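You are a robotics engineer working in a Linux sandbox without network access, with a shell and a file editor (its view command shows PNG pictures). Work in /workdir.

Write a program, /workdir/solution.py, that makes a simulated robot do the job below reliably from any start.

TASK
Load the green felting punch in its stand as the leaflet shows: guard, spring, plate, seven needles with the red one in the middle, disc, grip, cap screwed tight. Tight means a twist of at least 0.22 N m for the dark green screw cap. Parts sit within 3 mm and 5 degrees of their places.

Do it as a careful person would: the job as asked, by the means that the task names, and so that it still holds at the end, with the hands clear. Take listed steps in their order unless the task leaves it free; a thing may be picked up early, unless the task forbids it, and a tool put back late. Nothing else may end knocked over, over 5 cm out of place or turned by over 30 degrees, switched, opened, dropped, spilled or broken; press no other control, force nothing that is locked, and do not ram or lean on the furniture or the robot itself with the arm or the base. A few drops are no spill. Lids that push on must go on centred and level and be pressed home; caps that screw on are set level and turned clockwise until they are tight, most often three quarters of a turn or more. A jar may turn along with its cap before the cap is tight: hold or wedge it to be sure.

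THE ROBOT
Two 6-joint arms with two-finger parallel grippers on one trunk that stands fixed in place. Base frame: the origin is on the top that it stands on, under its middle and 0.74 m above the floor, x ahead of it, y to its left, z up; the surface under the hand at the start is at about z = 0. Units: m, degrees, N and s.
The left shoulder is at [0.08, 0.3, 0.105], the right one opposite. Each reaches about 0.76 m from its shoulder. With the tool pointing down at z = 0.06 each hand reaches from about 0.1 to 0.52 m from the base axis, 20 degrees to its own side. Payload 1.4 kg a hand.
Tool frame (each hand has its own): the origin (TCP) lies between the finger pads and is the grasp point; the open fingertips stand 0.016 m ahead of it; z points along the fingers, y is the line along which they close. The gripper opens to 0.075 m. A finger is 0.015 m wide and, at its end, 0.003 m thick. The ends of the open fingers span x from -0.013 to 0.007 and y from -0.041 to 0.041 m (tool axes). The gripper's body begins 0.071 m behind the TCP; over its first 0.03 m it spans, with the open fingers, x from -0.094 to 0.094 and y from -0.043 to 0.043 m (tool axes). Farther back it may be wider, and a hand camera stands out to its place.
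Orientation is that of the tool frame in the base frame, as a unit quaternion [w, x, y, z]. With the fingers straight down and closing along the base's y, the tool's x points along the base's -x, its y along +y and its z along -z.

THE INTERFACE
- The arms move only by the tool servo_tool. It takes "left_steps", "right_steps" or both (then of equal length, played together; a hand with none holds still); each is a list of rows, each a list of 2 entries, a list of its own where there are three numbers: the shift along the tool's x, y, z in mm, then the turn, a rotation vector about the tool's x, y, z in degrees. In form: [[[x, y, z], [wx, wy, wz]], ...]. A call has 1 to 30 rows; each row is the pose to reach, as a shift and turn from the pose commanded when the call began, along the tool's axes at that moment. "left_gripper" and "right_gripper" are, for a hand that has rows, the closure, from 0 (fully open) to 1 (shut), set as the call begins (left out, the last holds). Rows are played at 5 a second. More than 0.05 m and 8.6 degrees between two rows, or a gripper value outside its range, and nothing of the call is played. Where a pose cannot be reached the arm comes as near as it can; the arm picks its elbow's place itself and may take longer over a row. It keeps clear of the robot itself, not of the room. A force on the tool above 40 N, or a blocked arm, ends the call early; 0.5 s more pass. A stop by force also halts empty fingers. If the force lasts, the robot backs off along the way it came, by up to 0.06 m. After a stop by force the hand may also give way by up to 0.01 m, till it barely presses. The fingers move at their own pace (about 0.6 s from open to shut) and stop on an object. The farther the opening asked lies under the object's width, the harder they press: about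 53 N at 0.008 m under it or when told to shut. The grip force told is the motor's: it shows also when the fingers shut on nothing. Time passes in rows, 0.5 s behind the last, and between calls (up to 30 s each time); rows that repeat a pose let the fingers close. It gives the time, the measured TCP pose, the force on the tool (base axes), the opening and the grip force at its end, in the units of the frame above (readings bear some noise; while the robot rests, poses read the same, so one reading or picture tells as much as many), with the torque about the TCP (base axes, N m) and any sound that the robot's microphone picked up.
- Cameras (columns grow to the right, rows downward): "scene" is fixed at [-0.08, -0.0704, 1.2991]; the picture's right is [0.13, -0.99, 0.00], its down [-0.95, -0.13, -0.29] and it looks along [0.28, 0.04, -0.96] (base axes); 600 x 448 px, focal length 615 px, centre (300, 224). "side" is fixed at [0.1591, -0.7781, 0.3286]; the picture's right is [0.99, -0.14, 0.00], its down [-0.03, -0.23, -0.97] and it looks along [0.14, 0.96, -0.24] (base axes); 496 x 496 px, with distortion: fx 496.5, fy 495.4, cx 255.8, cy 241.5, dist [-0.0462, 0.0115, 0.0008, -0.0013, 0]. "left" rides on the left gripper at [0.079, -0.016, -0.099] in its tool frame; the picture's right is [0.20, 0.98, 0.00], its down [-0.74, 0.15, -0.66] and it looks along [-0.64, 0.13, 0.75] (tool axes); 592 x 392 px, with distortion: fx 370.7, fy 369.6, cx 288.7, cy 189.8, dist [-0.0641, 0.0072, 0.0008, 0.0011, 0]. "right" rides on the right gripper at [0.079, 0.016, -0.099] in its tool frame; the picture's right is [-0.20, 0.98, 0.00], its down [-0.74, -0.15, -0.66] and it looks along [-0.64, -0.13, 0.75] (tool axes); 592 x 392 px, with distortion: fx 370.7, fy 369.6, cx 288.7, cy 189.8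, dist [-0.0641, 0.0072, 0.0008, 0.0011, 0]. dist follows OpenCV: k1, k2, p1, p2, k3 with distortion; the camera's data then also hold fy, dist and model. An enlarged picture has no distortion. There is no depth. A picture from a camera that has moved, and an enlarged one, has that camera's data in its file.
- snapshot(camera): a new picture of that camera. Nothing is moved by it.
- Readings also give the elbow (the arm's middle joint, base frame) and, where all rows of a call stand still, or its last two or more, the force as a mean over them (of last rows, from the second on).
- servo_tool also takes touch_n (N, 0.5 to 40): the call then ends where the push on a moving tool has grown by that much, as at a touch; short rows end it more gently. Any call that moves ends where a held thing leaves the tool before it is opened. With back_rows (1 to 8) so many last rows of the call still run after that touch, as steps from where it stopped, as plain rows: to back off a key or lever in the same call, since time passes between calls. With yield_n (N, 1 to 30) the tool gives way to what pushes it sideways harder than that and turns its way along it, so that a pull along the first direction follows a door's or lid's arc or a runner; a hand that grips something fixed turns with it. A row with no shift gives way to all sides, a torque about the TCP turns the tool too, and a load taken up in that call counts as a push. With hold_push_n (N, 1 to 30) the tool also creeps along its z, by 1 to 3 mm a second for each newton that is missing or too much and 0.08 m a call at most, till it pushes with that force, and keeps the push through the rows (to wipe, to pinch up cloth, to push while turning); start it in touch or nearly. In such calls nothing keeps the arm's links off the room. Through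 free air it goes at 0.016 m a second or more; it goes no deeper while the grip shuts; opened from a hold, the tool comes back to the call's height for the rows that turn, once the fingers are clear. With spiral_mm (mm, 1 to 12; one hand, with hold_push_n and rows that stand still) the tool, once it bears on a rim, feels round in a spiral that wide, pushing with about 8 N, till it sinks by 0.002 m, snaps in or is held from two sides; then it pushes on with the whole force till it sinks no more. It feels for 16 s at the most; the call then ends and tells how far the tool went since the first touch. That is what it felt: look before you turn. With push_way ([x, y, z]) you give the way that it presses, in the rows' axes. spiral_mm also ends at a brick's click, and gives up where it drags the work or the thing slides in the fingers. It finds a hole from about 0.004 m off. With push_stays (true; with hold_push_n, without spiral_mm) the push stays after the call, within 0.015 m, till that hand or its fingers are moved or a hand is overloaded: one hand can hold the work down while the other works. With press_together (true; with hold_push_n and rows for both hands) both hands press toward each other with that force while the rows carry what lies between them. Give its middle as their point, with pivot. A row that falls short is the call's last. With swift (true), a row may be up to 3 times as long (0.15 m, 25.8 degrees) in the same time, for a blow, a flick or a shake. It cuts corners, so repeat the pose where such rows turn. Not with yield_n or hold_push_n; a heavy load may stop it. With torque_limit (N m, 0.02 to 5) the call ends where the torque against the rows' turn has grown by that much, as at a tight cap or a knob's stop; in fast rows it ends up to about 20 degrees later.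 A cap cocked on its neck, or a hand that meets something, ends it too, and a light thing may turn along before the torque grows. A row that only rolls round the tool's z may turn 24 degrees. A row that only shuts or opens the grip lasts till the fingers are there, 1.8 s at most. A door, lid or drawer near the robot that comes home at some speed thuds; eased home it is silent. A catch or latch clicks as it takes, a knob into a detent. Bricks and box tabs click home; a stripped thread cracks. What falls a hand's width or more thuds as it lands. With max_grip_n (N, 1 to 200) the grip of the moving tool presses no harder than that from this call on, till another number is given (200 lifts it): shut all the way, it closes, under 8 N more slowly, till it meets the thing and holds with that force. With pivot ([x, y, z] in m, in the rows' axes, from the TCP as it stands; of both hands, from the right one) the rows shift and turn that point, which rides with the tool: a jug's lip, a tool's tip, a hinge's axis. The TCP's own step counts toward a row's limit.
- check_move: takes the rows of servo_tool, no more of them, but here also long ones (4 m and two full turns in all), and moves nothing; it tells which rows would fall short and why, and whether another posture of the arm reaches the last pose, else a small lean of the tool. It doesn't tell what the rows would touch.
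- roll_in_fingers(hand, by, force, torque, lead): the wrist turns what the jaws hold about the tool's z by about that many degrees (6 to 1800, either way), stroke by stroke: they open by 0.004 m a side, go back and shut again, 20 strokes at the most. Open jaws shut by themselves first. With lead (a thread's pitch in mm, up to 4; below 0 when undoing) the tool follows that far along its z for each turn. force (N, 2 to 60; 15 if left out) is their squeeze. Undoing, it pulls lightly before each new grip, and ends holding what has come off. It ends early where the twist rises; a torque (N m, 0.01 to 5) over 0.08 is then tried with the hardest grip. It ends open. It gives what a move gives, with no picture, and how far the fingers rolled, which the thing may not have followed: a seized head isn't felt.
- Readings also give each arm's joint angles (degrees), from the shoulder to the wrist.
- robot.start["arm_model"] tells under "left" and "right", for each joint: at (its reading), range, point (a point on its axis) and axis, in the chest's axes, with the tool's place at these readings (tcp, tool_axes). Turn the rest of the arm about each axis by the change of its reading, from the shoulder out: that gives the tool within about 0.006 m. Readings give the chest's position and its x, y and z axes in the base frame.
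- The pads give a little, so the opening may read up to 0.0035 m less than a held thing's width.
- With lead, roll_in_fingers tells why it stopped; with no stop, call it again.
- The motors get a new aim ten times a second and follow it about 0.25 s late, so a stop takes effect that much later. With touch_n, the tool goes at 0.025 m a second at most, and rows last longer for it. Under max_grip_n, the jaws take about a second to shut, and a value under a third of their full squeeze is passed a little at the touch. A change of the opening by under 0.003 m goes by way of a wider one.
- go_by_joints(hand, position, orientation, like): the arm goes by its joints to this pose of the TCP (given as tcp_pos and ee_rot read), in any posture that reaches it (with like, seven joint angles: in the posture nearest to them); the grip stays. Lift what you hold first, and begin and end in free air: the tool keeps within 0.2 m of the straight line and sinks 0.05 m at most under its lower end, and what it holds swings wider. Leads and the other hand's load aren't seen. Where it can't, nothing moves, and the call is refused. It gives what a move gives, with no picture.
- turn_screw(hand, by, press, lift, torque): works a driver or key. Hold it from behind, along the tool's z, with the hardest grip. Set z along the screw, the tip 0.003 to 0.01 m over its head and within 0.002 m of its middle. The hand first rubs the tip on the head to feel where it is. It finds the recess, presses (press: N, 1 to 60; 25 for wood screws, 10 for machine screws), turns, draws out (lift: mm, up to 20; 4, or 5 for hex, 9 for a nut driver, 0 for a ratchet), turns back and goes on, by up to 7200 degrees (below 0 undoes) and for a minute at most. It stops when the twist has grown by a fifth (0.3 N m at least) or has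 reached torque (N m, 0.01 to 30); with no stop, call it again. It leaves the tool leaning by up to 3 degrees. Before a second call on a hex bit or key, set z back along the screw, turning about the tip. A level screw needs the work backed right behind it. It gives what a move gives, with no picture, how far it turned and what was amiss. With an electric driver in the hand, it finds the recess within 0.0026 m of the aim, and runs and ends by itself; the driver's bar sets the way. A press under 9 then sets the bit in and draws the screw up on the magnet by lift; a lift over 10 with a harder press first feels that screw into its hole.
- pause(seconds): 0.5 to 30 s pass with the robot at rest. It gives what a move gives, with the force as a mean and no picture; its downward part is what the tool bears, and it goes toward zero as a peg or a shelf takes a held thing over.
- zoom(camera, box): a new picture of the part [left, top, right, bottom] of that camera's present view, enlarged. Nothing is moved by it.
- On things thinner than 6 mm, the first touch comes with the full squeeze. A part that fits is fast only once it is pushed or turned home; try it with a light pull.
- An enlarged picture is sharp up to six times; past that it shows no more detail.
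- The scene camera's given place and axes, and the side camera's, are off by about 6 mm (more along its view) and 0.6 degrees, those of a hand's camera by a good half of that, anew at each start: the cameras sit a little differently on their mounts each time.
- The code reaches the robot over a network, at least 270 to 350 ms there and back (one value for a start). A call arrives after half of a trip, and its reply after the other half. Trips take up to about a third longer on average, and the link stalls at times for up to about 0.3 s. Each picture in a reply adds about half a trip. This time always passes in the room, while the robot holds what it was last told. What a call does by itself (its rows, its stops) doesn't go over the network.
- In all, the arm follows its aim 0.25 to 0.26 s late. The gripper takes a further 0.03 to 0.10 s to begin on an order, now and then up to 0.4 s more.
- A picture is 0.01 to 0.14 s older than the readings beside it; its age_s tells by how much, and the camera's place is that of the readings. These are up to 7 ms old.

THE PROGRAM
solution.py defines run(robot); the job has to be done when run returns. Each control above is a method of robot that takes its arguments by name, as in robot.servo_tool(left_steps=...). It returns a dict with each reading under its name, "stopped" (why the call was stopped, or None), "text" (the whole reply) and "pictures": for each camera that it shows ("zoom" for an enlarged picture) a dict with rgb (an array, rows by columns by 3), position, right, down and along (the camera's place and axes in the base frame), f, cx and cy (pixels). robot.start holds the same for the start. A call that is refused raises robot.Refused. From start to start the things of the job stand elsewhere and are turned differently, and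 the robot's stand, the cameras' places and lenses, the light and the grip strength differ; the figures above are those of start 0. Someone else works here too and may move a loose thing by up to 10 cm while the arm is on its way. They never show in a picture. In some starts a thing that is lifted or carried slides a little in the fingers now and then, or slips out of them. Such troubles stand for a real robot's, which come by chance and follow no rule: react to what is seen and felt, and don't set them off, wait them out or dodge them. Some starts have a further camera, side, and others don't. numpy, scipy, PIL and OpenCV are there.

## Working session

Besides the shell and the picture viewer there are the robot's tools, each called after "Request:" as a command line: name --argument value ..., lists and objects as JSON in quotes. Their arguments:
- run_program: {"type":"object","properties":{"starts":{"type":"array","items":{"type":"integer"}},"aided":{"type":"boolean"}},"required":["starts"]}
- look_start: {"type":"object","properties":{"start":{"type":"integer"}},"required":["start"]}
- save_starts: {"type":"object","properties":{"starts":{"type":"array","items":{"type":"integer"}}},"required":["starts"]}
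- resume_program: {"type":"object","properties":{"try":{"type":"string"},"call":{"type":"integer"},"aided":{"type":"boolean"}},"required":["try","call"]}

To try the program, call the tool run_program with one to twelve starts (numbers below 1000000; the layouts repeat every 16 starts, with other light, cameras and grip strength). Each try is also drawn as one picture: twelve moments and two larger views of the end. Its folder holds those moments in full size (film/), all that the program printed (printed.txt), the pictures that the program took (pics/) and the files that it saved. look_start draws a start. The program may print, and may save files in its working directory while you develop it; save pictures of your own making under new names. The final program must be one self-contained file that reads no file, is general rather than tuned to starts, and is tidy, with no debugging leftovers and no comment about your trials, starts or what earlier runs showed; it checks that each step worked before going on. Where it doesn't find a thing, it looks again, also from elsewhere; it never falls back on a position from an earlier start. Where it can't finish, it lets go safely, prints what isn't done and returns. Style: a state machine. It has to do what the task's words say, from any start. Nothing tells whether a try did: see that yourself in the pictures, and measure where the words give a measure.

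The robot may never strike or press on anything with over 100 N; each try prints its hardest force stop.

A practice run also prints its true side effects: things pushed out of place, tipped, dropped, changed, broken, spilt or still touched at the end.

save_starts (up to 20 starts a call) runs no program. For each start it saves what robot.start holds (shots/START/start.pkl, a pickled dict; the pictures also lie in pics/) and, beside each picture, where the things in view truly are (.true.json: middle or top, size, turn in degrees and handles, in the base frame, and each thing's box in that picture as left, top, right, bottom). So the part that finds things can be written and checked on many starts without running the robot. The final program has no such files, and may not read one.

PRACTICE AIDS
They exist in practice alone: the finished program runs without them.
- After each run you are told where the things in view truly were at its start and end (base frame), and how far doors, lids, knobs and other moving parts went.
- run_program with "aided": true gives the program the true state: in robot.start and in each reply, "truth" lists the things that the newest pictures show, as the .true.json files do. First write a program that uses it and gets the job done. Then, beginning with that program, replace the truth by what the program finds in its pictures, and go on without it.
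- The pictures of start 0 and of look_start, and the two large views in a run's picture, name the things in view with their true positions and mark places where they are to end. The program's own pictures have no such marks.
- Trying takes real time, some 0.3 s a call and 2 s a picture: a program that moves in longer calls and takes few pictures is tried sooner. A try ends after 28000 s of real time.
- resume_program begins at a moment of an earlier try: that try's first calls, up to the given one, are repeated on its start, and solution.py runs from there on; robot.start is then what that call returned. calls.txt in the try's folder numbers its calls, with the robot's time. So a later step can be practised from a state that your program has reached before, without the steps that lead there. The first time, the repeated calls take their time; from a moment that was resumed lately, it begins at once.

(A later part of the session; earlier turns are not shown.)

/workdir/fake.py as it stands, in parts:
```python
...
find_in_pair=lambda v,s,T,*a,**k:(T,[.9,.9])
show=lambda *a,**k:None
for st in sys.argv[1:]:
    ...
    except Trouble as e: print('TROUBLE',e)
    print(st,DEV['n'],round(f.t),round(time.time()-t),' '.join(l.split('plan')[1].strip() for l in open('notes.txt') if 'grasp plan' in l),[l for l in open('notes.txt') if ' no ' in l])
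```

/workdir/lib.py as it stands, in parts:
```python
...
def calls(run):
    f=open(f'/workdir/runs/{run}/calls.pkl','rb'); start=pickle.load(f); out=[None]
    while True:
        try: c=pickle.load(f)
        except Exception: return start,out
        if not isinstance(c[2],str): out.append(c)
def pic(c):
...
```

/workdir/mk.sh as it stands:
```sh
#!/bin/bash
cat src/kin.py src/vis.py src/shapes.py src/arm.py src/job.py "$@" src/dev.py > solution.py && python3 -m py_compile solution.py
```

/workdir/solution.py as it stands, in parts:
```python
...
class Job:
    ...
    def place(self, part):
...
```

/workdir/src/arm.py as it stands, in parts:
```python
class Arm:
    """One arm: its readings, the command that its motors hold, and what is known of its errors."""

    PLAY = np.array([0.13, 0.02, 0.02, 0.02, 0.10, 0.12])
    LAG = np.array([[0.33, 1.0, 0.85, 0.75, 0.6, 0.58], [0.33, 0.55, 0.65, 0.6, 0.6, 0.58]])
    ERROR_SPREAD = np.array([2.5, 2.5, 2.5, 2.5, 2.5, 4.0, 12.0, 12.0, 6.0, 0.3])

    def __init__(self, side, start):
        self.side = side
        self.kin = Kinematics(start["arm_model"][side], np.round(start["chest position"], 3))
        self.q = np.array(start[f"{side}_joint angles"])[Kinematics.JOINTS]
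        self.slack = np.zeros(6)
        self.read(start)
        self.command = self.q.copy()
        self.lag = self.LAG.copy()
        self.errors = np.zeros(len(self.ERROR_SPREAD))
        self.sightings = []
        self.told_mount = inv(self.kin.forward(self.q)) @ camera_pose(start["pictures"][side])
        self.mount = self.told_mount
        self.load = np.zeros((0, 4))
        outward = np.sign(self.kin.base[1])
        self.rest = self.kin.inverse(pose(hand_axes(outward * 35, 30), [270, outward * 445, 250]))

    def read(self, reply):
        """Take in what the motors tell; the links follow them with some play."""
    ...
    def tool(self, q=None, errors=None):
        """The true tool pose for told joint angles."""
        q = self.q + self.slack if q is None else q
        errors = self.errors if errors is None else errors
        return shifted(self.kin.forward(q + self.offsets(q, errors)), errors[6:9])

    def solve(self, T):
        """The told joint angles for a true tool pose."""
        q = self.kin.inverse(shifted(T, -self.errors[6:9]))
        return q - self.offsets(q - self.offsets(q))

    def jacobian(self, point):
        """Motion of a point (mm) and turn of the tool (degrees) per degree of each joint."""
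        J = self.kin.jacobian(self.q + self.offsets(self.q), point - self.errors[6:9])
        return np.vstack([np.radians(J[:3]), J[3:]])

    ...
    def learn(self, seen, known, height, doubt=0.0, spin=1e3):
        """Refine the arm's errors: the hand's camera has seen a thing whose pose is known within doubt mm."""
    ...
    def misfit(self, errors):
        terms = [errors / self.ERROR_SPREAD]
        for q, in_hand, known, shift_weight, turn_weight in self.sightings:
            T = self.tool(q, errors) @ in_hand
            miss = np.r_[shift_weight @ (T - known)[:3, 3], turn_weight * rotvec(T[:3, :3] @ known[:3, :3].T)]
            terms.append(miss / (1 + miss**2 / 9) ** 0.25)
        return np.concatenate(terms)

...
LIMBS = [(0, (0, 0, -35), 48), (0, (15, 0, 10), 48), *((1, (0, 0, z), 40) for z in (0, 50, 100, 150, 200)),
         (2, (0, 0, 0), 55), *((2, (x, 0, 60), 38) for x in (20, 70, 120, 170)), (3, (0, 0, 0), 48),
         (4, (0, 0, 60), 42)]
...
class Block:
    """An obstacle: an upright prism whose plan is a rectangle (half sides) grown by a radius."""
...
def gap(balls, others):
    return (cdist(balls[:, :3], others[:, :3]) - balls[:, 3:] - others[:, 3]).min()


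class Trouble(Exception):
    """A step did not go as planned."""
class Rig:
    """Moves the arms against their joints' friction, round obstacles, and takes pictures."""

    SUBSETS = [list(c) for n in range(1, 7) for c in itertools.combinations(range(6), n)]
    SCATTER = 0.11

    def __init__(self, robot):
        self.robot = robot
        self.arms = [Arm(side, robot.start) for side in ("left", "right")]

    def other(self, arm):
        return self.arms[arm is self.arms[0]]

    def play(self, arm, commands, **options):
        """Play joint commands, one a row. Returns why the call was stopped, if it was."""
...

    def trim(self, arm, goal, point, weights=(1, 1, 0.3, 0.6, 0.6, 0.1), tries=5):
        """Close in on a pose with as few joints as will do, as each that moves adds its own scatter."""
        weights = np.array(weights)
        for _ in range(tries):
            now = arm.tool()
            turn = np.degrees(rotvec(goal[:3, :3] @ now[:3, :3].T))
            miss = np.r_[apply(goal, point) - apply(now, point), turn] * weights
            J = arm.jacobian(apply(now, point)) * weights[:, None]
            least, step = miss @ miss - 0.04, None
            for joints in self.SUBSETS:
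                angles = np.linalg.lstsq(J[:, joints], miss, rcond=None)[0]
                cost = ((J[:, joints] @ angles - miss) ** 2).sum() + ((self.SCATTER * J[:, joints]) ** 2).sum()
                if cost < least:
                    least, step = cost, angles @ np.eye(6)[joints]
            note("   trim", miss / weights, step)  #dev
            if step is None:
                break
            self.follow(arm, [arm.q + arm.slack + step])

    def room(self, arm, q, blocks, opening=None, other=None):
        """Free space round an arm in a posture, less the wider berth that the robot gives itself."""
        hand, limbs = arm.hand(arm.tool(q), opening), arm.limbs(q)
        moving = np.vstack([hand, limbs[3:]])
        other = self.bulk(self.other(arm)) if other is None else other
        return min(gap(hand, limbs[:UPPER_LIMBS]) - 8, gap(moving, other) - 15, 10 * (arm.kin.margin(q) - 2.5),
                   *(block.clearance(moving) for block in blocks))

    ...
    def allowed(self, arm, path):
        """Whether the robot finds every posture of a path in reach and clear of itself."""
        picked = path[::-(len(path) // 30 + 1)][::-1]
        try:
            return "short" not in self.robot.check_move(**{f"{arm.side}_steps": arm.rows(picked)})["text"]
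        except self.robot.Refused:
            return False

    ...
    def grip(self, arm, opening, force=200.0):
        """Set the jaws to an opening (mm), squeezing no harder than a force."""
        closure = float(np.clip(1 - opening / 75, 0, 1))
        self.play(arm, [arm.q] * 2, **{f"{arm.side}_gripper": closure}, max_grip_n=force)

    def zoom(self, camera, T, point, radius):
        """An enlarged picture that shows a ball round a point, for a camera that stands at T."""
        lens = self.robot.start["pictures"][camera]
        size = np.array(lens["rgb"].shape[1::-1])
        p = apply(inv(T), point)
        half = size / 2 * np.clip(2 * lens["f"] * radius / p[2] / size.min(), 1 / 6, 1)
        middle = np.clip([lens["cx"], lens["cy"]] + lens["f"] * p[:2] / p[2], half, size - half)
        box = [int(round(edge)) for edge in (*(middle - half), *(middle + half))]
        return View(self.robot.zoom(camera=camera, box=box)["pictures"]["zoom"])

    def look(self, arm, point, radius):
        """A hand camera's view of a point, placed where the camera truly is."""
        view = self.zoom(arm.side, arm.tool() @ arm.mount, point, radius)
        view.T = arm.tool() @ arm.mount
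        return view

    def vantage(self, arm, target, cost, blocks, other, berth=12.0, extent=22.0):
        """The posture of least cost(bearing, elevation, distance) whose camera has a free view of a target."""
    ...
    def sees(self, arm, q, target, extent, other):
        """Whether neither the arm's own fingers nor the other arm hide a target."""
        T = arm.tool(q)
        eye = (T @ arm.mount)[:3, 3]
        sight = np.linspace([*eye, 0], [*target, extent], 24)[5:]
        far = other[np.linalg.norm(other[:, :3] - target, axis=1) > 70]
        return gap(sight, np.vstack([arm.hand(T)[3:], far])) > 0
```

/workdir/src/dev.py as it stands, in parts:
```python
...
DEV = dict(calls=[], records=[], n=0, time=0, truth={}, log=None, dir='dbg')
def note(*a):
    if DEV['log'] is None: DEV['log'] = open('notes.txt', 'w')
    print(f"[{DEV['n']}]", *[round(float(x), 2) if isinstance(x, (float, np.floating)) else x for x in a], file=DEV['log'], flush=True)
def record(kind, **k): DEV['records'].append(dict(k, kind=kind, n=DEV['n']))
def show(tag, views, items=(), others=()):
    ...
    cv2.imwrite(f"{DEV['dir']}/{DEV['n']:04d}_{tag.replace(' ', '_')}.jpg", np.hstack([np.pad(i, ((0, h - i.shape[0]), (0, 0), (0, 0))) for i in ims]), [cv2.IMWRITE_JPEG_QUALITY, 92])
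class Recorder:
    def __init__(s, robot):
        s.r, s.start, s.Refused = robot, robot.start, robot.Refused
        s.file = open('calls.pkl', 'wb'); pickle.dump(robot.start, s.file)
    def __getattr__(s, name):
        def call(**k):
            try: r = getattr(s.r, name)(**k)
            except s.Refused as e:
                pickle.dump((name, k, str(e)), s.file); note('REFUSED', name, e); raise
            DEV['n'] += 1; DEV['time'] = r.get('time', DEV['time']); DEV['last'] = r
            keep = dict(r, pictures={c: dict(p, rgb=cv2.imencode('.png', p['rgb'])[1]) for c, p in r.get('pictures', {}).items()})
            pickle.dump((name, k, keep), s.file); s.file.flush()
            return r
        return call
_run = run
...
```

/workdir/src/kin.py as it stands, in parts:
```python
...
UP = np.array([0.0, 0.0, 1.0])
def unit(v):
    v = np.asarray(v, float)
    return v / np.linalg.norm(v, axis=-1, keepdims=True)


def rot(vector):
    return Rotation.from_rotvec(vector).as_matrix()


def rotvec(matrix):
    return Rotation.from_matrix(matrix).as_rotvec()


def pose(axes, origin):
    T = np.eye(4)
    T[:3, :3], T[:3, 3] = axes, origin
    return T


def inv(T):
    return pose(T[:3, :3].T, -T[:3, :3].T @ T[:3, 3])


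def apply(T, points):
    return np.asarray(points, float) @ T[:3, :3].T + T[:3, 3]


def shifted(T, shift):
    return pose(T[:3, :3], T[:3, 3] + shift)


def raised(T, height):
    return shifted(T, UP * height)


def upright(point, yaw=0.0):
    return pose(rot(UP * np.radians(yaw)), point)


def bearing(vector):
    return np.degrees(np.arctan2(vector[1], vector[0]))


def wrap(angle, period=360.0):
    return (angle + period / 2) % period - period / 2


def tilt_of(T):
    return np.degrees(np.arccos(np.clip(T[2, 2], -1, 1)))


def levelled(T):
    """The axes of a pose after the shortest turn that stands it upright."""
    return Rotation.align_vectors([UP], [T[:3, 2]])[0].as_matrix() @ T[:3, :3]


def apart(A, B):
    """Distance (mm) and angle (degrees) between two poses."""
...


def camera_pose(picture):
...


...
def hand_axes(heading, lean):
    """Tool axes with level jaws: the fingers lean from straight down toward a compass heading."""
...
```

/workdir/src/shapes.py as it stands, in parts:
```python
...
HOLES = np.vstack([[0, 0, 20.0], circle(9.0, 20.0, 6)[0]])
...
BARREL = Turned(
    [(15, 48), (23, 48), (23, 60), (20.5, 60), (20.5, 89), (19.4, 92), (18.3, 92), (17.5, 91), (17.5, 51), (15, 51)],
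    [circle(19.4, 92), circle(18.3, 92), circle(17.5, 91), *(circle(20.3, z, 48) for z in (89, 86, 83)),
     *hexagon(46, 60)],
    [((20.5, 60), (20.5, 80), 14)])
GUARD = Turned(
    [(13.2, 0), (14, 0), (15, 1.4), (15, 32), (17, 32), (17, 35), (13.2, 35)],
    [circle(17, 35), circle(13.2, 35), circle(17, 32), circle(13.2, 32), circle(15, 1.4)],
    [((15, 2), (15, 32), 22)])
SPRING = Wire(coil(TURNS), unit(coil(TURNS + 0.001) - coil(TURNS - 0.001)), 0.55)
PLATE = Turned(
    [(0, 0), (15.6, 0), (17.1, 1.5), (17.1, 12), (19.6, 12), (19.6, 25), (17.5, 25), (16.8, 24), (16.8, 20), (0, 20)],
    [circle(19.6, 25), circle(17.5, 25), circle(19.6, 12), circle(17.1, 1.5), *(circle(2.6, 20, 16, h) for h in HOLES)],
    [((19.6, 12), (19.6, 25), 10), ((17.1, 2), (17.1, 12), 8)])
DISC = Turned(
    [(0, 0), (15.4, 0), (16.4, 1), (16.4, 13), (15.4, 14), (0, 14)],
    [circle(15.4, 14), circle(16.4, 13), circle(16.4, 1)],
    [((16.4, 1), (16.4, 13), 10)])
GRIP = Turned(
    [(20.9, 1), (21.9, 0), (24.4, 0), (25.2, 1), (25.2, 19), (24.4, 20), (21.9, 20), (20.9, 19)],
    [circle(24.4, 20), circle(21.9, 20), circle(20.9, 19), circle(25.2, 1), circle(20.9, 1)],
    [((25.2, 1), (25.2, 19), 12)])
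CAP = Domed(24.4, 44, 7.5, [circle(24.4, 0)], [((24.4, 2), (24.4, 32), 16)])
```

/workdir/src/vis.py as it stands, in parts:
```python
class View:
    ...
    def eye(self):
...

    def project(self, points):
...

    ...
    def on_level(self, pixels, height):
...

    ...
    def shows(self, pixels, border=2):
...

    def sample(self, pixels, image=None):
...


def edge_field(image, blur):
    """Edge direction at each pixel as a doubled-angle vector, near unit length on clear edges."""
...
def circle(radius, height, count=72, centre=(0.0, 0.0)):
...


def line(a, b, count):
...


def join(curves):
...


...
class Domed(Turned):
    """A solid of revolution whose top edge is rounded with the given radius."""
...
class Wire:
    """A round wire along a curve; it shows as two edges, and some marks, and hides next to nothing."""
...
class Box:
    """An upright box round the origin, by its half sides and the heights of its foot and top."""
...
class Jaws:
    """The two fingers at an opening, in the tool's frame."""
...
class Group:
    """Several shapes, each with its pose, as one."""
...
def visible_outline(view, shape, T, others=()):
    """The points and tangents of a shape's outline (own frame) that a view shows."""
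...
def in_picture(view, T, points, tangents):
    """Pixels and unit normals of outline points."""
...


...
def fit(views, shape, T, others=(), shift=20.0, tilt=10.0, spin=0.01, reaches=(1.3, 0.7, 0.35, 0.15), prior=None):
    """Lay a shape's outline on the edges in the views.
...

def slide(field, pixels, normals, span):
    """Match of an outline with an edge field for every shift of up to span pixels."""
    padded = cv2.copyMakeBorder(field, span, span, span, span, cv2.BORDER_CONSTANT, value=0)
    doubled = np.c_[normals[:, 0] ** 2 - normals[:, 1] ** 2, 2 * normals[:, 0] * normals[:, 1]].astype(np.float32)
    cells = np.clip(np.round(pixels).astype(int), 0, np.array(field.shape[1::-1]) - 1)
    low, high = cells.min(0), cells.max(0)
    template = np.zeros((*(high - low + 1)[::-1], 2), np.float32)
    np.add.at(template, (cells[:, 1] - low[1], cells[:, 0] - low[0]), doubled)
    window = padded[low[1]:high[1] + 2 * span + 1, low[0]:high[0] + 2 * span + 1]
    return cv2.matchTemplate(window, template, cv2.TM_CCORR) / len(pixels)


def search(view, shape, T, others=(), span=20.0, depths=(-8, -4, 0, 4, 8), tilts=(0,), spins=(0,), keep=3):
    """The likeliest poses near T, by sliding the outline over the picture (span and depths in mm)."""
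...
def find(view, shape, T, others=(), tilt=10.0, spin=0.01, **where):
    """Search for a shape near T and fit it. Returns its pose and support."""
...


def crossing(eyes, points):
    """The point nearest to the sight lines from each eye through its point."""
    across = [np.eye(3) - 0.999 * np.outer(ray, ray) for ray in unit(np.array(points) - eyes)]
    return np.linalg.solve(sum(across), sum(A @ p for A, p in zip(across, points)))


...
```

```bash
cd /workdir && cp -r src old/src_c2 && python3 - <<'E'
import re
s=open('src/vis.py').read()
i=s.index('def crossing(')
s=s[:i]+'''def best_match(views, shape, trials, others=()):
    """The trial pose whose outline lies best on the edges in the views."""
    scores = np.zeros(len(trials))
    for view in views:
        field = edge_field(view.smooth, 1.2)
        points, tangents = visible_outline(view, shape, trials[len(trials) // 2], others)
        for k, trial in enumerate(trials if len(points) else ()):
            pixels, normals = in_picture(view, trial, points, tangents)
            scores[k] += (view.sample(pixels, field) * doubled(normals)).sum() / len(points)
    return trials[np.argmax(scores)]


def find_in_pair(views, shape, T, others=(), tilt=10.0, spin=0.01, **where):
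    """Find a shape near T in the first view, then along that line of sight in the second, and fit it to both."""
    fits = [(T, [0.0, 0.0])]
    for trial in search(views[0], shape, T, others, depths=(0,), **where):
        trial = fit(views[:1], shape, trial, others, tilt=tilt, spin=spin)[0]
        ray = unit(apply(trial, [0, 0, shape.high / 2]) - views[0].eye)
        trial = best_match(views[1:], shape, [shifted(trial, ray * d) for d in np.arange(-7, 7.1, 0.25)], others)
        fits.append(fit(views, shape, trial, others, tilt=tilt, spin=spin, reaches=(0.7, 0.35, 0.15)))
    return max(fits, key=lambda item: sum(item[1]))


def warmth(rgb):
    """Near 0.6 on red or yellow paint, near 0 on steel."""
    return (rgb[..., 0] - rgb[..., 2]) / (rgb[..., 0] + rgb[..., 2] + 20)
'''
s=s.replace('''def slide(field, pixels, normals, span):''','''def doubled(normals):
    return np.c_[normals[:, 0] ** 2 - normals[:, 1] ** 2, 2 * normals[:, 0] * normals[:, 1]].astype(np.float32)


def slide(field, pixels, normals, span):''')
s=s.replace('''    doubled = np.c_[normals[:, 0] ** 2 - normals[:, 1] ** 2, 2 * normals[:, 0] * normals[:, 1]].astype(np.float32)
''','').replace('cells[:, 0] - low[0]), doubled)','cells[:, 0] - low[0]), doubled(normals))')
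open('src/vis.py','w').write(s)

s=open('src/shapes.py').read()
i=s.index('CAP = ')
s=s[:i]+'''CAP = Domed(23.7, 44, 8.0, [circle(23.7, 0)], [((24.15, 3), (24.15, 33), 16)])
STAND = Box((35.4, 43.8), 48, 56)
RACK = Box((14.1, 108.1), 6, 46)
SLOTS = np.array([(0.0, y, 8.0) for y in range(-90, 91, 30)])
PAINT = 51.0


def needle_radius(height):
    return np.interp(height, [28.6, 36.7, PAINT - 0.1, PAINT], [0.55, 0.9, 0.9, 1.02])


NEEDLE = Wire(*line((0, 0, 0), (0, 0, 79), 40), needle_radius(np.linspace(1, 78, 40)))


def trace_needle(view, T, heights, span, swing):
    """The plane through the camera that holds the needle seen near T, and how clearly it shows.

    Its stretch between the heights is sought span mm aside at the upper end, turned by up to swing degrees.
    """
    step = 0.1
    axis = apply(T, np.outer(heights, UP))
    side = unit(np.cross(T[:3, 2], axis[-1] - view.eye))
    slopes = np.outer(np.tan(np.radians(np.arange(-swing, swing + 0.1, 0.2))), heights[-1] - heights)
    half = int((span + slopes.max() + 2) / step)
    pixels = view.project(axis[:, None] + side * step * np.arange(-half, half + 1)[:, None])
    strip = view.sample(pixels)
    slope = np.sqrt((np.gradient(strip, step, axis=1) ** 2).mean(2)) * view.shows(pixels)
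    edge = slope / (slope + 25)
    ridge = np.array([np.sqrt(np.roll(row, k) * np.roll(row, -k))
                      for row, k in zip(edge, np.round(needle_radius(heights) / step).astype(int))])
    trials = slopes[:, None] + np.arange(-span, span + step / 2, step)[:, None]
    cells = np.arange(len(heights)), half + np.round(trials / step).astype(int)
    painted = np.clip(warmth(strip), 0, 0.6) * (heights > PAINT)[:, None]
    best = np.unravel_index((ridge + painted)[cells].sum(2).argmax(), trials.shape[:2])
    ends = (axis + side * trials[best][:, None])[[0, -1]] - view.eye
    return unit(np.cross(*ends)), float(ridge[cells][best].mean())


def needle_colours(view, T, heights):
    """The colours along the side of a needle that faces the camera."""
    near = unit(apply(inv(T), view.eye) * [1, 1, 0])
    return view.sample(view.project(apply(T, np.outer(heights, UP) + near)))


def find_needle(views, T, low, high, span=5.0, swing=12.0):
    """The pose of a needle near T whose stretch from low to high is in sight, and its support in each view."""
    planes, support = zip(*(trace_needle(view, T, np.arange(low, high), span, swing) for view in views))
    planes, ends = np.array(planes), apply(T, [[0, 0, 0], [0, 0, high]])
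    for end in ends:
        aside = [plane @ (view.eye - end) for plane, view in zip(planes, views)]
        end += T[:3, :2] @ np.linalg.lstsq(planes @ T[:3, :2], aside, rcond=0.1)[0]
    T = pose(rot(np.cross(T[:3, 2], unit(ends[1] - ends[0]))) @ T[:3, :3], ends[0])
    heights = np.arange(PAINT - 22, high + 2, 0.25)
    paint = np.mean([np.clip(warmth(needle_colours(view, T, heights)), 0, 0.6) for view in views], 0)
    rise = np.correlate(paint, np.r_[-np.ones(12), 0, np.ones(12)] / 12, "valid")
    if rise.max() < 0.2:
        return T, [0.0] * len(views)
    return T @ upright(UP * (heights[12 + rise.argmax()] - PAINT)), list(support)
'''
open('src/shapes.py','w').write(s)

s=open('src/arm.py').read()
s=s.replace('''    ERROR_SPREAD = np.array([2.5, 2.5, 2.5, 2.5, 2.5, 4.0, 12.0, 12.0, 6.0, 0.3])
''','''    KICK = np.array([[0.45, 1.5, 0.95, 1.2, 0.7, 0.7], [0.45, 1.0, 0.9, 1.1, 0.7, 0.7]])
    ERROR_SPREAD = np.array([2.5, 2.5, 2.5, 2.5, 2.5, 4.0, 18.0, 18.0, 6.0, 0.3])
''')
s=s.replace("self.lag = self.LAG.copy()","self.lag, self.kick = self.LAG.copy(), self.KICK.copy()")
s=s.replace('''    SCATTER = 0.11
''','''    SCATTER = 0.08
    KICK_GAIN = 0.35
''')
s=s.replace('''        self.arms = [Arm(side''','''        self.lenses = robot.start["pictures"]
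        self.arms = [Arm(side''').replace('self.robot.start["pictures"][camera]','self.lenses[camera]')
i=s.index('    def trim('); j=s.index('    def room(')
s=s[:i]+'''    def nudge(self, arm, step):
        """Turn joints by small angles; a steady push would stick and then jump, so the least get a short kick."""
        before, way = arm.q, np.sign(step)
        cell = (way > 0).astype(int), np.arange(6)
        travel = way * (step + arm.slack + way * arm.PLAY)
        kicked = (way != 0) & (travel < 0.7)
        push = before + way * (travel + arm.lag[cell])
        kick = before + way * (travel / self.KICK_GAIN + arm.kick[cell])
        if stopped := self.play(arm, [np.where(kicked, kick, push), np.where(kicked, before, push)]):
            raise Trouble(f"the {arm.side} arm was stopped: {stopped}")
        gone = way * (arm.q - before)
        record("pulse", side=arm.side, amp=kick - before, kicked=kicked, travel=travel, gone=gone, d=arm.q - before)  #dev
        change = np.where(gone < 0.03, 0.25, np.clip(0.3 * (travel - gone) / self.KICK_GAIN, -0.3, 0.3))
        arm.kick[cell] = np.clip(arm.kick[cell] + change * kicked, 0.3 * arm.KICK[cell], 1.8 * arm.KICK[cell])

    def trim(self, arm, goal, point, within=0.4, weights=(1, 1, 0.3, 0.4, 0.4, 0.05), tries=8):
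        """Close in on a pose with as few joints as will do, as each that moves adds its own scatter."""
        weights = np.array(weights)
        for _ in range(tries):
            now = arm.tool()
            turn = np.degrees(rotvec(goal[:3, :3] @ now[:3, :3].T))
            miss = np.r_[apply(goal, point) - apply(now, point), turn] * weights
            if np.linalg.norm(miss) < within:
                break
            J, options = arm.jacobian(apply(now, point)) * weights[:, None], []
            for joints in self.SUBSETS:
                A = J[:, joints]
                angles = np.linalg.solve(A.T @ A + 0.002 * np.diag((A**2).sum(0)), A.T @ miss)
                scatter = np.hypot(self.SCATTER, 0.15 * np.minimum(np.abs(angles), 1))
                options.append((((A @ angles - miss) ** 2).sum() + ((A * scatter) ** 2).sum(), angles @ np.eye(6)[joints]))
            step = min(options, key=lambda option: option[0])[1]
            note("   trim", miss / weights, step)  #dev
            self.nudge(arm, step)

'''+s[j:]
open('src/arm.py','w').write(s)
E
cat > src/job.py <<'E'


@dataclass(frozen=True)
class Part:
    """A part of the punch. Heights are those of its foot above the table."""

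    name: str
    shape: object
    width: float    # between the jaws
    bite: float     # how far the fingertips reach below its top
    stages: tuple   # heights on its way in, each with how well it has to be centred there
    seat: float     # where it rests when it is home
    period: int = 0    # the turn after which it looks the same again, if it is not simply round
    hole: int = 0      # its place among the plate's holes

    @property
    def mouth(self):
        return self.stages[0][0]


NEEDLE_STAGES = ((103.5, 0.6), (93, 0.6), (73, 0.6))
PARTS = {part.name: part for part in (
    Part("guard", GUARD, 34.0, 5.0, ((96, 1.0), (84, 1.0), (63, 0.35)), 20),
    Part("spring", SPRING, 32.6, 8.0, ((96, 0.7), (78, 0.7)), 55, period=360),
    Part("plate", PLATE, 39.2, 10.0, ((96, 0.5), (80.5, 0.8)), 80, period=60),
    Part("red needle", NEEDLE, 2.0, 16.0, NEEDLE_STAGES, 23),
    *(Part(f"needle {hole}", NEEDLE, 2.0, 16.0, NEEDLE_STAGES, 23, hole=hole) for hole in range(1, 7)),
    Part("disc", DISC, 32.8, 8.0, ((108, 0.4), (102.5, 0.6)), 102),
    Part("grip", GRIP, 50.4, 13.0, ((120, 1.0), (96, 0.4), (84, 0.7), (61, 1.0)), 60),
    Part("cap", CAP, 48.8, 24.0, ((121, 1.0), (108, 0.6), (96, 0.5), (89, 0.8)), 89))}
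FINGERTIP = np.array([[5.0, 0.0, 16.7], [-5.8, 0.0, 16.1]])
CRUISE = 58.0


def grasp_pose(top, bite, heading, lean):
    """The tool pose whose fingertips reach by bite below the top of an upright part, centred on its axis."""
    axes = hand_axes(heading, lean)
    patch = FINGERTIP.mean(0) - np.array([0.17, 0, 0.47]) * bite
    return pose(axes, np.r_[(top - axes @ patch)[:2], top[2] - bite - (FINGERTIP @ axes[2]).min()])


def balls_round(shape, T):
    count = int(shape.high / max(2 * shape.radius, 10)) + 1
    centres = line((0, 0, 0), (0, 0, shape.high), count)[0]
    return np.c_[apply(T, centres), np.full(count, np.hypot(shape.radius, shape.high / count / 2))]


class Job:
    """The state machine. Each state is a method that returns the name of the next."""

    def __init__(self, robot):
        self.rig = Rig(robot)
        self.state = "prepare"
        self.places = {}
        self.fitted = {}
        self.needles = None
        self.arm = self.held = None

    @property
    def part(self):
        return next((part for part in PARTS.values() if part.name not in self.fitted), None)

    def blocks(self, without=None):
        """The obstacles on the table."""
        blocks = [Block(np.eye(4), (0, 0), 48, 45), Block(np.eye(4), (0, 0), 38, 115),
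                  Block(upright([-70, 0, 0]), (65, 0), 26, 900)]
        if without is None:
            blocks.append(Block(np.eye(4), (2000, 2000), 0, CRUISE - 20))
        for name, T in self.places.items():
            if name == "barrel":
                blocks += [Block(T, (41, 61), 0, 12), Block(T, (37, 44), 0, 56)]
                blocks += [Block(T, (0, 0), 26, self.stack().high)] if without != name else []
            elif name == "rack":
                blocks += [Block(T, (26, 112), 0, 8), Block(T, (16, 110), 0, 46)]
                blocks += [Block(T, (2, 90), 3, 88)] if without != name else []
            elif name == "leaflet":
                blocks.append(Block(T @ pose(rot([0, 0.42, 0]), [0, 0, 0]) @ upright([30, 0, 0]), (30, 212), 0, 300))
            elif name != without:
                blocks.append(Block(T, (0, 0), PARTS[name].shape.radius, PARTS[name].shape.high))
        return blocks

    def stack(self):
        """What shows of the stand and the punch, in the barrel's frame."""
        parts = [(PARTS[name].shape, T) for name, T in self.fitted.items() if name in ("plate", "disc", "grip", "cap")]
        return Group([(STAND, np.eye(4)), (BARREL, np.eye(4)), *parts])

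    def park(self):
        for arm in self.rig.arms:
            self.rig.travel(arm, arm.rest, self.blocks())

    def prepare(self):
        """Place each hand's camera on its hand by the sight of the open fingers."""
        for arm in self.rig.arms:
            view = self.rig.look(arm, arm.tool()[:3, 3], 40)
            view.T = arm.told_mount
            T, support = find(view, Jaws(arm.opening), np.eye(4), tilt=0.35, spin=0.35, span=12, depths=range(-9, 10, 3))
            note("mount", arm.side, T[:3, 3], support); show("mount", [view], [(Jaws(arm.opening), T)])  #dev
            arm.mount = inv(T) @ arm.told_mount
            self.rig.travel(arm, arm.rest, [Block(np.eye(4), (2000, 2000), 0, 90)])
        return "survey"

    def survey(self):
        self.park()
        self.places = {name: T for name, T in survey_table(self.rig).items() if name not in self.fitted}
        self.needles = None
        return "calibrate"

    def calibrate(self):
        """Learn each arm's errors by looking at the barrel from several sides."""
        rig, barrel = self.rig, self.places["barrel"]
        target = apply(barrel, [0, 0, 78])
        for arm in (arm for arm in rig.arms if len(arm.sightings) < 4):
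            radial = bearing(target[:2] - arm.kin.base)
            for swerve, slope, far in ((0, 44, 250), (0, 52, 170), (-35, 36, 190), (0, 28, 240), (35, 40, 180)):
                first = not arm.sightings
                q = rig.vantage(arm, target, lambda b, e, d: abs(b - radial - swerve) / 20 + abs(e - slope) / 10 + abs(d - far) / 40,
                                self.blocks(), rig.bulk(rig.other(arm)), berth=30 if first else 18, extent=30)
                rig.travel(arm, q, self.blocks())
                view = rig.look(arm, target, 85 if first else 45)
                T, support = find(view, BARREL, barrel, spin=10, span=60 if first else 20, tilts=(-6, 0, 6) if first else (0,),
                                  spins=(-7, 0, 7) if first else (0,), depths=range(-24, 25, 8) if first else range(-8, 9, 4))
                note("calibrate", arm.side, q, apply(T, [0, 0, 78]) - target, np.degrees(rotvec(T[:3, :3])), support); show("cal", [view], [(BARREL, T)])  #dev
                if support > 0.65:
                    arm.learn(T, barrel, 85, spin=1.0)
            note("errors", arm.side, arm.errors, arm.misfit(arm.errors)[10:].reshape(-1, 6).std(0))  #dev
            if len(arm.sightings) < 4:
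                raise Trouble(f"the {arm.side} camera does not find the barrel")
            rig.travel(arm, arm.rest, self.blocks())
        return "choose"

    def choose(self):
        if self.part is None:
            return "tighten"
        if self.part.shape is not NEEDLE:
            return "pick"
        return "read_rack" if self.needles is None else "draw"

    def plan_place(self, arm, part, held):
        """The turn of a held part about the barrel's axis that keeps the hand in line with its arm and in free space."""
        rig, barrel = self.rig, self.places["barrel"]
        other, best = rig.other(arm), (0.0, None)
        bulk, blocks = rig.bulk(other, other.rest), self.blocks("barrel")
        straight = bearing(barrel[:2, 3] - arm.kin.base) - bearing(held[1, :2]) + 90 - bearing(barrel[:2, 0])
        turns = straight + np.sign(arm.kin.base[1]) * np.array([0, -15, 15, -30, 30, -45, 45])
        if part.shape is PLATE:
            turns = turns + wrap(30 - turns, 60)
        for rank, turn in enumerate(turns):
            postures = [arm.solve(barrel @ upright(UP * height, turn) @ inv(held))
                        for height in (part.mouth + 22, part.stages[-1][0])]
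            room = min(15, *(rig.room(arm, q, blocks, part.width + 10, bulk) for q in postures))
            if room - 0.5 * rank > best[0]:
                best = room - 0.5 * rank, turn
            if room >= 15:
                break
        return best[1]

    def plan_grasp(self, part, top, lift, blocks, across=None, refused=()):
        """The arm, heading and lean with which to take a part."""
        rig, options, best = self.rig, [], (np.inf,)
        for arm, lean, heading in itertools.product(rig.arms, range(5, 61, 5), range(-180, 180, 10)):
            reach = top[:2] - arm.kin.base
            cost = abs(lean - 20) / 5 + abs(wrap(heading - bearing(reach))) / 30 + max(np.linalg.norm(reach) - 330, 0) / 60
            cost += 0 if across is None else max(abs(wrap(heading - across, 180)) - 35, 0) / 10
            cost += sum(3 for a, h, n in refused if a is arm and abs(wrap(h - heading)) <= 20 and abs(n - lean) <= 5)
            options.append((cost, arm, heading, lean))
        for cost, arm, heading, lean in sorted(options, key=lambda option: option[0]):
            if cost >= best[0]:
                break
            T, other = grasp_pose(top, part.bite, heading, lean), rig.other(arm)
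            postures = [arm.solve(raised(T, height)) for height in (0, lift)]
            if min(map(arm.kin.margin, postures)) < 4:
                continue
            room = min(rig.room(arm, q, blocks, part.width + 12, rig.bulk(other, other.rest)) for q in postures)
            cost += 0.1 * max(10 - room, 0) ** 2
            held = inv(T) @ upright(top - UP * part.shape.high)
            if room > 0 and cost < best[0] and self.plan_place(arm, part, held) is not None:
                best = cost, arm, heading, lean
        if len(best) == 1:
            raise Trouble(f"no hand can take the {part.name}")
        note("grasp plan", part.name, best[0], best[1].side, best[2:])  #dev
        return best[1:]

    def approach(self, part, top, lift, blocks, across=None):
        """Bring an open hand over a part. Returns its heading and lean."""
        rig, refused = self.rig, []
        for _ in range(8):
            arm, heading, lean = self.plan_grasp(part, top, lift, blocks, across, refused)
            grasp, other = grasp_pose(top, part.bite, heading, lean), rig.other(arm)
            hover = raised(grasp, part.bite + max(20, CRUISE - top[2]))
            postures = [arm.solve(T) for T in (hover, grasp, raised(grasp, lift))]
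            if min(gap(rig.bulk(arm, q)[:-len(LIMBS) + 1], rig.bulk(other)) for q in postures) < 30:
                rig.travel(other, other.rest, self.blocks())
            rig.grip(arm, part.width + 12)
            rig.travel(arm, postures[0], self.blocks())
            if rig.allowed(arm, [*postures, arm.solve(raised(grasp, -4))]):
                self.arm = arm
                return heading, lean
            refused.append((arm, heading, lean))
        raise Trouble(f"the robot is in its own way at the {part.name}")

    def take(self, part, T, heading, lean, lift):
        """Close the hand on a part that stands at T, and lift it."""
        rig, arm, shape = self.rig, self.arm, part.shape
        grasp = grasp_pose(apply(T, [0, 0, shape.high]), part.bite, heading, lean)
        over = raised(grasp, part.bite + 5)
        rig.line(arm, over, pace=6)
        rig.trim(arm, over, FINGERTIP[0], within=1.5)
        rig.line(arm, raised(arm.tool(), (grasp - arm.tool())[2, 3]), pace=3, free=False)
        if (arm.tool() - grasp)[2, 3] > 4:
            raise Trouble(f"the fingers do not get down beside the {part.name}")
        rig.trim(arm, grasp, FINGERTIP[0], within=0.5 if shape is NEEDLE else 0.9, weights=(1, 1, 0.6, 0.5, 0.5, 0.05))
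        note("at grasp", (inv(grasp) @ arm.tool())[:3, 3])  #dev
        self.held = inv(arm.tool()) @ T
        self.held[1, 3] = 0
        rig.grip(arm, 0, force=25)
        note("gripped", arm.opening)  #dev
        if abs(arm.opening - part.width + 1) > 3:
            raise Trouble(f"the jaws have not closed on the {part.name}")
        arm.load = balls_round(shape, self.held)
        rig.line(arm, raised(arm.tool(), lift), pace=5 if shape is NEEDLE else 10)

    def pick(self):
        """Take a loose part from the table."""
        rig, part = self.rig, self.part
        shape, known = part.shape, self.places[part.name]
        heading, lean = self.approach(part, apply(known, [0, 0, shape.high]), CRUISE, self.blocks(part.name))
        arm = self.arm
        view = rig.look(arm, apply(known, [0, 0, shape.high / 2]), 45)
        jaws = [(Jaws(arm.opening), arm.tool())]
        spins = np.arange(12) * part.period / 12 if part.period else (0,)
        T, support = find(view, shape, known, jaws, tilt=0.5, spin=0.01 + part.period, span=20, spins=spins, keep=5)
        note("seen", part.name, (T - known)[:3, 3], tilt_of(T), support); show("see " + part.name, [view], [(shape, T)], jaws)  #dev
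        if support < 0.45:
            raise Trouble(f"the {part.name} is not where it was")
        if support > 0.65 and shape is not SPRING:
            in_hand = inv(arm.tool()) @ T
            arm.learn(T, pose(levelled(T), known[:3, 3]), shape.high, doubt=3.0)
            T = arm.tool() @ in_hand
            foot = T[:3, 3]
        else:
            foot = view.on_level(view.project(apply(T, [0, 0, shape.high])), shape.high) * [1, 1, 0]
        self.take(part, pose(levelled(T), foot), heading, lean, CRUISE)
        del self.places[part.name]
        return "carry"

    def rack_view(self, arm, point, radius, slots):
        """A view of the rack, and the rack's pose in it."""
        view = self.rig.look(arm, point, radius)
        shape = Group([(RACK, np.eye(4)), *((NEEDLE, upright(SLOTS[k])) for k in slots)])
        jaws = [(Jaws(arm.opening), arm.tool())]
        T, support = find(view, shape, self.places["rack"], jaws, tilt=0.02, spin=3, span=12, depths=(-5, 0, 5), spins=(-2, 0, 2))
        note("rack", arm.side, (T - self.places["rack"])[:3, 3], apart(T, self.places["rack"])[1], tilt_of(T), support); show("rack", [view], [(shape, T)], jaws)  #dev
        if support < 0.4:
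            raise Trouble("the rack is not where it was")
        return view, T

    def read_rack(self):
        """See which slots of the rack hold a needle, and which of these is red."""
        rig, rack = self.rig, self.places["rack"]
        target, across = apply(rack, [0, 0, 65]), bearing(rack[:2, 0])
        arm = min(rig.arms, key=lambda arm: np.linalg.norm(target[:2] - arm.kin.base))
        other = rig.other(arm)
        rig.travel(other, other.rest, self.blocks())
        q = rig.vantage(arm, target, lambda b, e, d: abs(wrap(b - across, 180)) / 20 + abs(e - 44) / 10 + abs(d - 250) / 40,
                        self.blocks(), rig.bulk(other), extent=60)
        rig.travel(arm, q, self.blocks())
        view, T = self.rack_view(arm, target, 90, range(len(SLOTS)))
        self.places["rack"], self.needles = upright(T[:3, 3] * [1, 1, 0], bearing(T[:2, 0])), {}
        for k, slot in enumerate(SLOTS):
            needle, (support,) = find_needle([view], T @ upright(slot), 40, 72, span=3, swing=5)
            red, green, _ = np.median(needle_colours(view, needle, np.arange(PAINT + 2, 70)), 0)
            note(" slot", k, support, red, green, _, apply(inv(T) @ needle, [0, 0, 70]) - slot)  #dev
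            if support > 0.3:
                self.needles[k] = green < 0.55 * red
        return "draw"

    def draw(self):
        """Draw a needle out of the rack."""
        part, rack = self.part, self.places["rack"]
        slots = [k for k, red in self.needles.items() if red == (part.hole == 0)]
        if not slots:
            raise Trouble(f"the rack does not hold the {part.name}")
        slot, lift = slots[0], 88
        top = apply(rack, SLOTS[slot] + UP * NEEDLE.high)
        heading, lean = self.approach(part, top, lift, self.blocks("rack"), bearing(rack[:2, 0]))
        view, rack = self.rack_view(self.arm, top - UP * 35, 55, self.needles)
        T, (support,) = find_needle([view], rack @ upright(SLOTS[slot]), 40, 72, span=3, swing=5)
        note("needle", slot, apply(inv(rack) @ T, [0, 0, 70]) - SLOTS[slot], tilt_of(T), support); show("see needle", [view], [(NEEDLE, T)], [(RACK, rack)])  #dev
        if support < 0.3:
            raise Trouble(f"the {part.name} is not in its slot")
        del self.needles[slot]
        self.take(part, upright(apply(T, [0, 0, 45]) - UP * 45), heading, lean, lift)
        return "carry"

    def goal(self, height):
        """The pose of the present part at a height over its place."""
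        aside = apply(self.fitted["plate"], HOLES[self.part.hole]) * [1, 1, 0] if self.part.hole else 0
        return self.places["barrel"] @ upright(aside + UP * height, self.turn)

    def watch(self, target, postures):
        """The posture in which the other hand's camera sees a target from the side, clear of the working arm."""
        rig, arm = self.rig, self.arm
        other, bulk = rig.other(arm), np.vstack([rig.bulk(arm, q) for q in postures])
        own = bearing(target - (arm.tool(postures[0]) @ arm.mount)[:3, 3])
        if other.opening < 70:
            rig.grip(other, 75)
        sight = apply(inv(other.tool() @ other.mount), target)
        square = abs(wrap(bearing(target - (other.tool() @ other.mount)[:3, 3]) - own, 180))
        if (square > 55 and sight[2] < 260 and (np.abs(sight[:2]) < sight[2] * np.array([0.55, 0.35])).all()
                and rig.sees(other, other.q, target, 28, bulk) and rig.room(other, other.q, (), other=bulk) > 5):
            return other.q + other.slack
        return rig.vantage(other, target, lambda b, e, d: abs(abs(wrap(b - own)) - 90) / 20 + abs(e - 30) / 12 + d / 80,
                           self.blocks(), bulk, berth=18, extent=38)

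    def carry(self):
        """Bring the part over its place, and the other hand's camera beside it."""
        rig, arm, part = self.rig, self.arm, self.part
        load, arm.load = arm.load, arm.load[:0]
        self.turn = self.plan_place(arm, part, self.held)
        arm.load = load
        if self.turn is None:
            raise Trouble(f"the {part.name} cannot be held over the barrel")
        postures = [arm.solve(self.goal(height) @ inv(self.held)) for height in (part.mouth + 20, part.stages[-1][0])]
        other, watch = rig.other(arm), self.watch(self.goal(part.mouth + part.shape.high / 5)[:3, 3], postures)
        if rig.room(other, watch, ()) < 12:
            if rig.room(arm, postures[0], ()) < 5:
                rig.travel(other, other.rest, self.blocks())
            rig.travel(arm, postures[0], self.blocks())
        rig.travel(other, watch, self.blocks())
        rig.travel(arm, postures[0], self.blocks())
        rig.travel(other, watch, self.blocks())
        return "insert"

    def barrel_views(self, low, high, others=()):
        """Both hands' views of the punch between two heights; the arms' errors are set right by it."""
        barrel, stack, views = self.places["barrel"], self.stack(), []
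        others = [*others, *((Jaws(each.opening), each.tool()) for each in self.rig.arms)]
        for arm in (self.arm, self.rig.other(self.arm)):
            view = self.rig.look(arm, apply(barrel, [0, 0, (low + high) / 2]), max((high - low) / 2 + 8, 38))
            T, support = find(view, stack, barrel, others, tilt=0.1, spin=0.1, span=8, depths=(0,))
            if support > 0.4 and self.part and self.part.shape in (NEEDLE, DISC):
                T = fit([view], PLATE, T @ self.fitted["plate"], [*others, (BARREL, T)], tilt=0.1, spin=5.0, reaches=(0.7, 0.35, 0.15))[0]
                if arm is self.arm:
                    self.fitted["plate"] = upright(UP * PARTS["plate"].seat, bearing((inv(barrel) @ T)[:2, 0]))
                T = T @ inv(self.fitted["plate"])
            shift = apply(barrel, [0, 0, 95]) - apply(T, [0, 0, 95])
            note("  register", arm.side, shift, support)  #dev
            if support < 0.4:
                show("lost", [view], [(stack, T)], others)  #dev
                raise Trouble(f"the {arm.side} camera does not find the barrel")
            arm.errors[6:9] += shift
            view.T = shifted(view.T, shift)
            views.append(view)
        return views

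    def measure(self):
        """See where the held part is. Returns its pose."""
        arm, part, shape = self.arm, self.part, self.part.shape
        guess = arm.tool() @ self.held
        top = apply(guess, [0, 0, shape.high - (part.bite if shape is NEEDLE else 0)])[2]
        views = self.barrel_views(70, top, [(shape, guess)])
        guess = arm.tool() @ self.held
        others = [(self.stack(), self.places["barrel"]), (Jaws(part.width), arm.tool())]
        if shape is NEEDLE:
            T, support = find_needle(views, guess, max(2, 106 - guess[2, 3]), shape.high - part.bite - 1)
        else:
            T, support = find_in_pair(views, shape, guess, others, tilt=3, spin=0.01 + part.period, span=8, keep=2)
        note("measure", part.name, "foot", (T - self.goal(0))[:3, 3], "tilt", np.degrees(T[:2, 2]), "change", (T - guess)[:3, 3], np.array(support), true_place(part, self)); show("measure " + part.name, views, [(shape, T), others[0]], others)  #dev
        if min(support) < 0.25:
            raise Trouble(f"the {part.name} is not seen in the hand")
        self.held = inv(arm.tool()) @ T
        if not part.period:
            self.held = self.held @ upright([0, 0, 0], -bearing((inv(guess) @ T)[:2, 0]))
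        return T

    def centre(self, height, within):
        """Centre the held part over its place. Returns the height of its foot."""
        shape = self.part.shape
        point = UP * (shape.high if shape in (GUARD, SPRING) and height < 80 else max(self.part.mouth - 4 - height, 0) if shape is NEEDLE else 0)
        for _ in range(4):
            T = self.measure()
            if T[2, 3] > height + 4 and height < self.part.mouth:
                break
            goal = self.goal(height if height >= self.part.mouth else T[2, 3])
            if np.linalg.norm((apply(T, point) - goal[:3, 3])[:2]) < within and tilt_of(T) < 1.5 and abs(T - goal)[2, 3] < 2:
                break
            self.rig.trim(self.arm, goal @ inv(self.held), apply(self.held, point), within=0.8 * within)
        return T[2, 3]

    def insert(self):
        """Lower the part into its place stage by stage, centring it at each, and let it go."""
        rig, arm, part = self.rig, self.arm, self.part
        rig.line(arm, self.goal(part.mouth + 10) @ inv(self.held), pace=3)
        self.measure()
        rig.line(arm, self.goal(part.mouth) @ inv(self.held), pace=2.5)
        now = part.mouth
        for height, within in part.stages:
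            if height < part.mouth:
                rig.line(arm, raised(arm.tool(), height - now), pace=max(2.0, (now - height) / 8), free=False)
                note("lowered", (arm.tool() @ self.held - self.goal(0))[:3, 3], arm.force)  #dev
            now = self.centre(height, within)
            if now > height + 4:
                raise Trouble(f"the {part.name} does not go in")
        rig.grip(arm, part.width + 8)
        arm.load = arm.load[:0]
        top = max(self.stack().high, now + part.shape.high, part.seat + part.shape.high)
        rig.line(arm, raised(arm.tool(), top + 12 - apply(arm.tool(), FINGERTIP)[:, 2].min()), pace=8)
        return "check"

    def check(self):
        """See that the part sits in its place."""
        part, barrel = self.part, self.places["barrel"]
        seat = self.goal(part.seat)
        views = self.barrel_views(65, max(part.seat + part.shape.high, 110), [(part.shape, seat)])
        if part.shape is NEEDLE:
            T, support = seat, [warmth(view.sample(view.project(apply(seat, [[0, 0, 78]])))) for view in views]
        else:
            T, support = find_in_pair(views, part.shape, seat, [(self.stack(), barrel)], tilt=3, spin=0.01 + part.period, span=6, keep=2)
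        note("placed", part.name, (T - self.goal(0))[:3, 3], tilt_of(T), np.array(support).ravel(), true_place(part, self)); show("placed " + part.name, views, [(part.shape, T)], [(self.stack(), barrel)])  #dev
        self.fitted[part.name] = upright((inv(barrel) @ seat)[:3, 3], bearing((inv(barrel) @ T)[:2, 0]))
        return "choose"

    def tighten(self):
        return "clear"

    def clear(self):
        self.park()
        return None


def run(robot):
    job = Job(robot)
    job = resumed(job, robot)  #dev
    while job.state:
        if checkpoint(job): break  #dev
        try:
            job.state = getattr(job, job.state)()
        except Trouble as trouble:
            note("TROUBLE", job.state, trouble)  #dev
            job.troubles = getattr(job, "troubles", 0) + 1
            if job.state not in ("pick", "draw", "read_rack") or len(job.arm.load) or job.troubles > 3: print(job.state, trouble); break
            job.state = "survey"
E
cat > src/scene.py <<'E'


def survey_table(rig):
    T = {t['name']: t for t in rig.robot.start.get('truth', [])}
    for x, y in itertools.product((60, 330), (-220, 30, 280)):
        rig.zoom('scene', camera_pose(rig.lenses['scene']), [x, y, 0], 165); T.update({t['name']: t for t in DEV['last']['truth']})
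    return {n: upright(np.array(T[m]['centre']) * [1000, 1000, 0], T[m]['yaw'] + 90 * (n in ('barrel', 'rack', 'leaflet'))) @ upright([-97 * (n == 'leaflet'), 0, 0]) for n, m in NAMES.items() if m in T}
E
python3 - <<'E'
s=open('/workdir/src/dev.py').read()
s=s.replace("class Recorder:",'''NAMES = dict(barrel='green punch barrel', rack='beech needle rack', leaflet='punch leaflet', guard='clear guard tube', spring='guard spring', plate='white needle plate', disc='black pressure disc', grip='orange grip ring', cap='dark green screw cap')
def true_place(part, job):
    tr = DEV.get('last', {}).get('truth', []); c = job.goal(0)[:3, 3]
    ts = [t for t in tr if t['name'] == NAMES.get(part.name) or (part.shape is NEEDLE and 'needle' in t['name'] and t['name'] not in NAMES.values() and np.linalg.norm(np.array(t['centre'][:2]) * 1000 - c[:2]) < 5)]
    return ' '.join(f"TRUE {np.round(np.array(t['centre'][:2]) * 1000 - c[:2])} t{t.get('tilt')} z{t.get('foot_top_z')}" for t in ts)
RESUME, STOP = None, None
def _plain(o): return {k: v for k, v in o.__dict__.items() if k not in ('rig', 'arm', 'kin', 'robot', 'arms')}
def checkpoint(job):
    note('STATE', job.state, job.part.name if job.part else '', 't', DEV['time'])
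    os.makedirs('state', exist_ok=True)
    pickle.dump(dict(job=_plain(job), arm=job.arm and job.arm.side, arms=[_plain(a) for a in job.rig.arms], n=DEV['n']), open(f"state/{DEV['n']}.pkl", 'wb'))
    return STOP and STOP(job)
def resumed(job, robot):
    if RESUME:
        d = pickle.load(open(f'/workdir/runs/{RESUME[0]}/state/{RESUME[1]}.pkl', 'rb')); job.__dict__.update(d['job']); DEV['n'] = d['n']
        for a, x in zip(job.rig.arms, d['arms']):
            a.__dict__.update(x)
            if a.side == d['arm']: job.arm = a
    return job
class Recorder:''')
s=s.replace('''        s.file = open('calls.pkl', 'wb'); pickle.dump(robot.start, s.file)''','''        if RESUME: s.start = pickle.load(open(f'/workdir/runs/{RESUME[0]}/calls.pkl', 'rb'))
        s.file = open('calls.pkl', 'wb'); pickle.dump(s.start, s.file)''')
s=s.replace("pickle.dump((name, k, keep), s.file)","keep['n'] = DEV['n']; pickle.dump((name, k, keep), s.file)")
s=s.replace("DEV['last'] = r\n","DEV['last'] = r\n            for l in r.get('text', '').split('\\n'):\n                if 'sound' in l or 'heard' in l: note('SOUND', l)\n")
open('/workdir/src/dev.py','w').write(s)
s=open('/workdir/lib.py').read()
s=s.replace("out=[None]","out={}").replace("out.append(c)","out[c[2].get('n',len(out)+1)]=c")
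open('/workdir/lib.py','w').write(s)
s=open('/workdir/fake.py').read()
s=s.replace("show=lambda","fit=lambda v,s,T,*a,**k:(T,[.9]*len(v))\nfind_needle=lambda v,T,*a,**k:(T,[.9]*len(v))\nCOL=itertools.cycle([0,0,1,0,0,0,0])\nneedle_colours=lambda *a:np.array([[200,40,40.] if next(COL) else [200,190,40]])\nshow=lambda")
s=s.replace("[l for l in open('notes.txt') if ' no ' in l]","[l for l in open('notes.txt') if 'TROUBLE' in l][:2]").replace("l.split('plan')[1].strip()","l.split('plan')[1].strip().replace('needle ','n').replace('left ','L').replace('right ','R').replace(', ',',')")
open('/workdir/fake.py','w').write(s)
E
sed -i 's#src/arm.py src/job.py#src/arm.py src/scene.py src/job.py#' mk.sh; ./mk.sh && time python3 fake.py 0 7 4
```

```text
read_rack the left camera has no place to look from
0 167 215 11 guard 2.02 L(-20,20) spring 0.14 L(-70,20) plate 1.59 L(10,20) ['[143] TROUBLE read_rack the left camera has no place to look from\n', '[151] TROUBLE read_rack the left camera has no place to look from\n']
7 576 794 12 guard 0.17 R(30,20) spring 0.09 L(-60,20) plate 0.85 L(-40,20) red n0.54 L(-30,20) n1 0.81 L(-40,20) n2 0.64 L(-40,20) n3 0.39 L(-30,20) n4 0.41 L(-20,20) n5 0.32 L(-20,20) n6 0.43 L(-10,20) disc 1.94 R(50,20) grip 0.46 R(60,20) cap 0.97 R(-10,20) []
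4 683 928 12 guard 1.13 L(-10,25) spring 0.1 L(-80,20) plate 1.28 L(-10,20) red n1.89 R(50,20) n1 1.51 R(40,20) n2 1.69 R(40,20) n3 1.97 R(50,20) n4 2.3 R(50,20) n5 2.95 L(-10,30) n6 2.84 L(-10,30) disc 1.5 R(0,20) grip 0.08 R(0,20) cap 0.91 R(40,20) []
real	0m35.328s
user	0m34.193s
sys	0m0.630s
```

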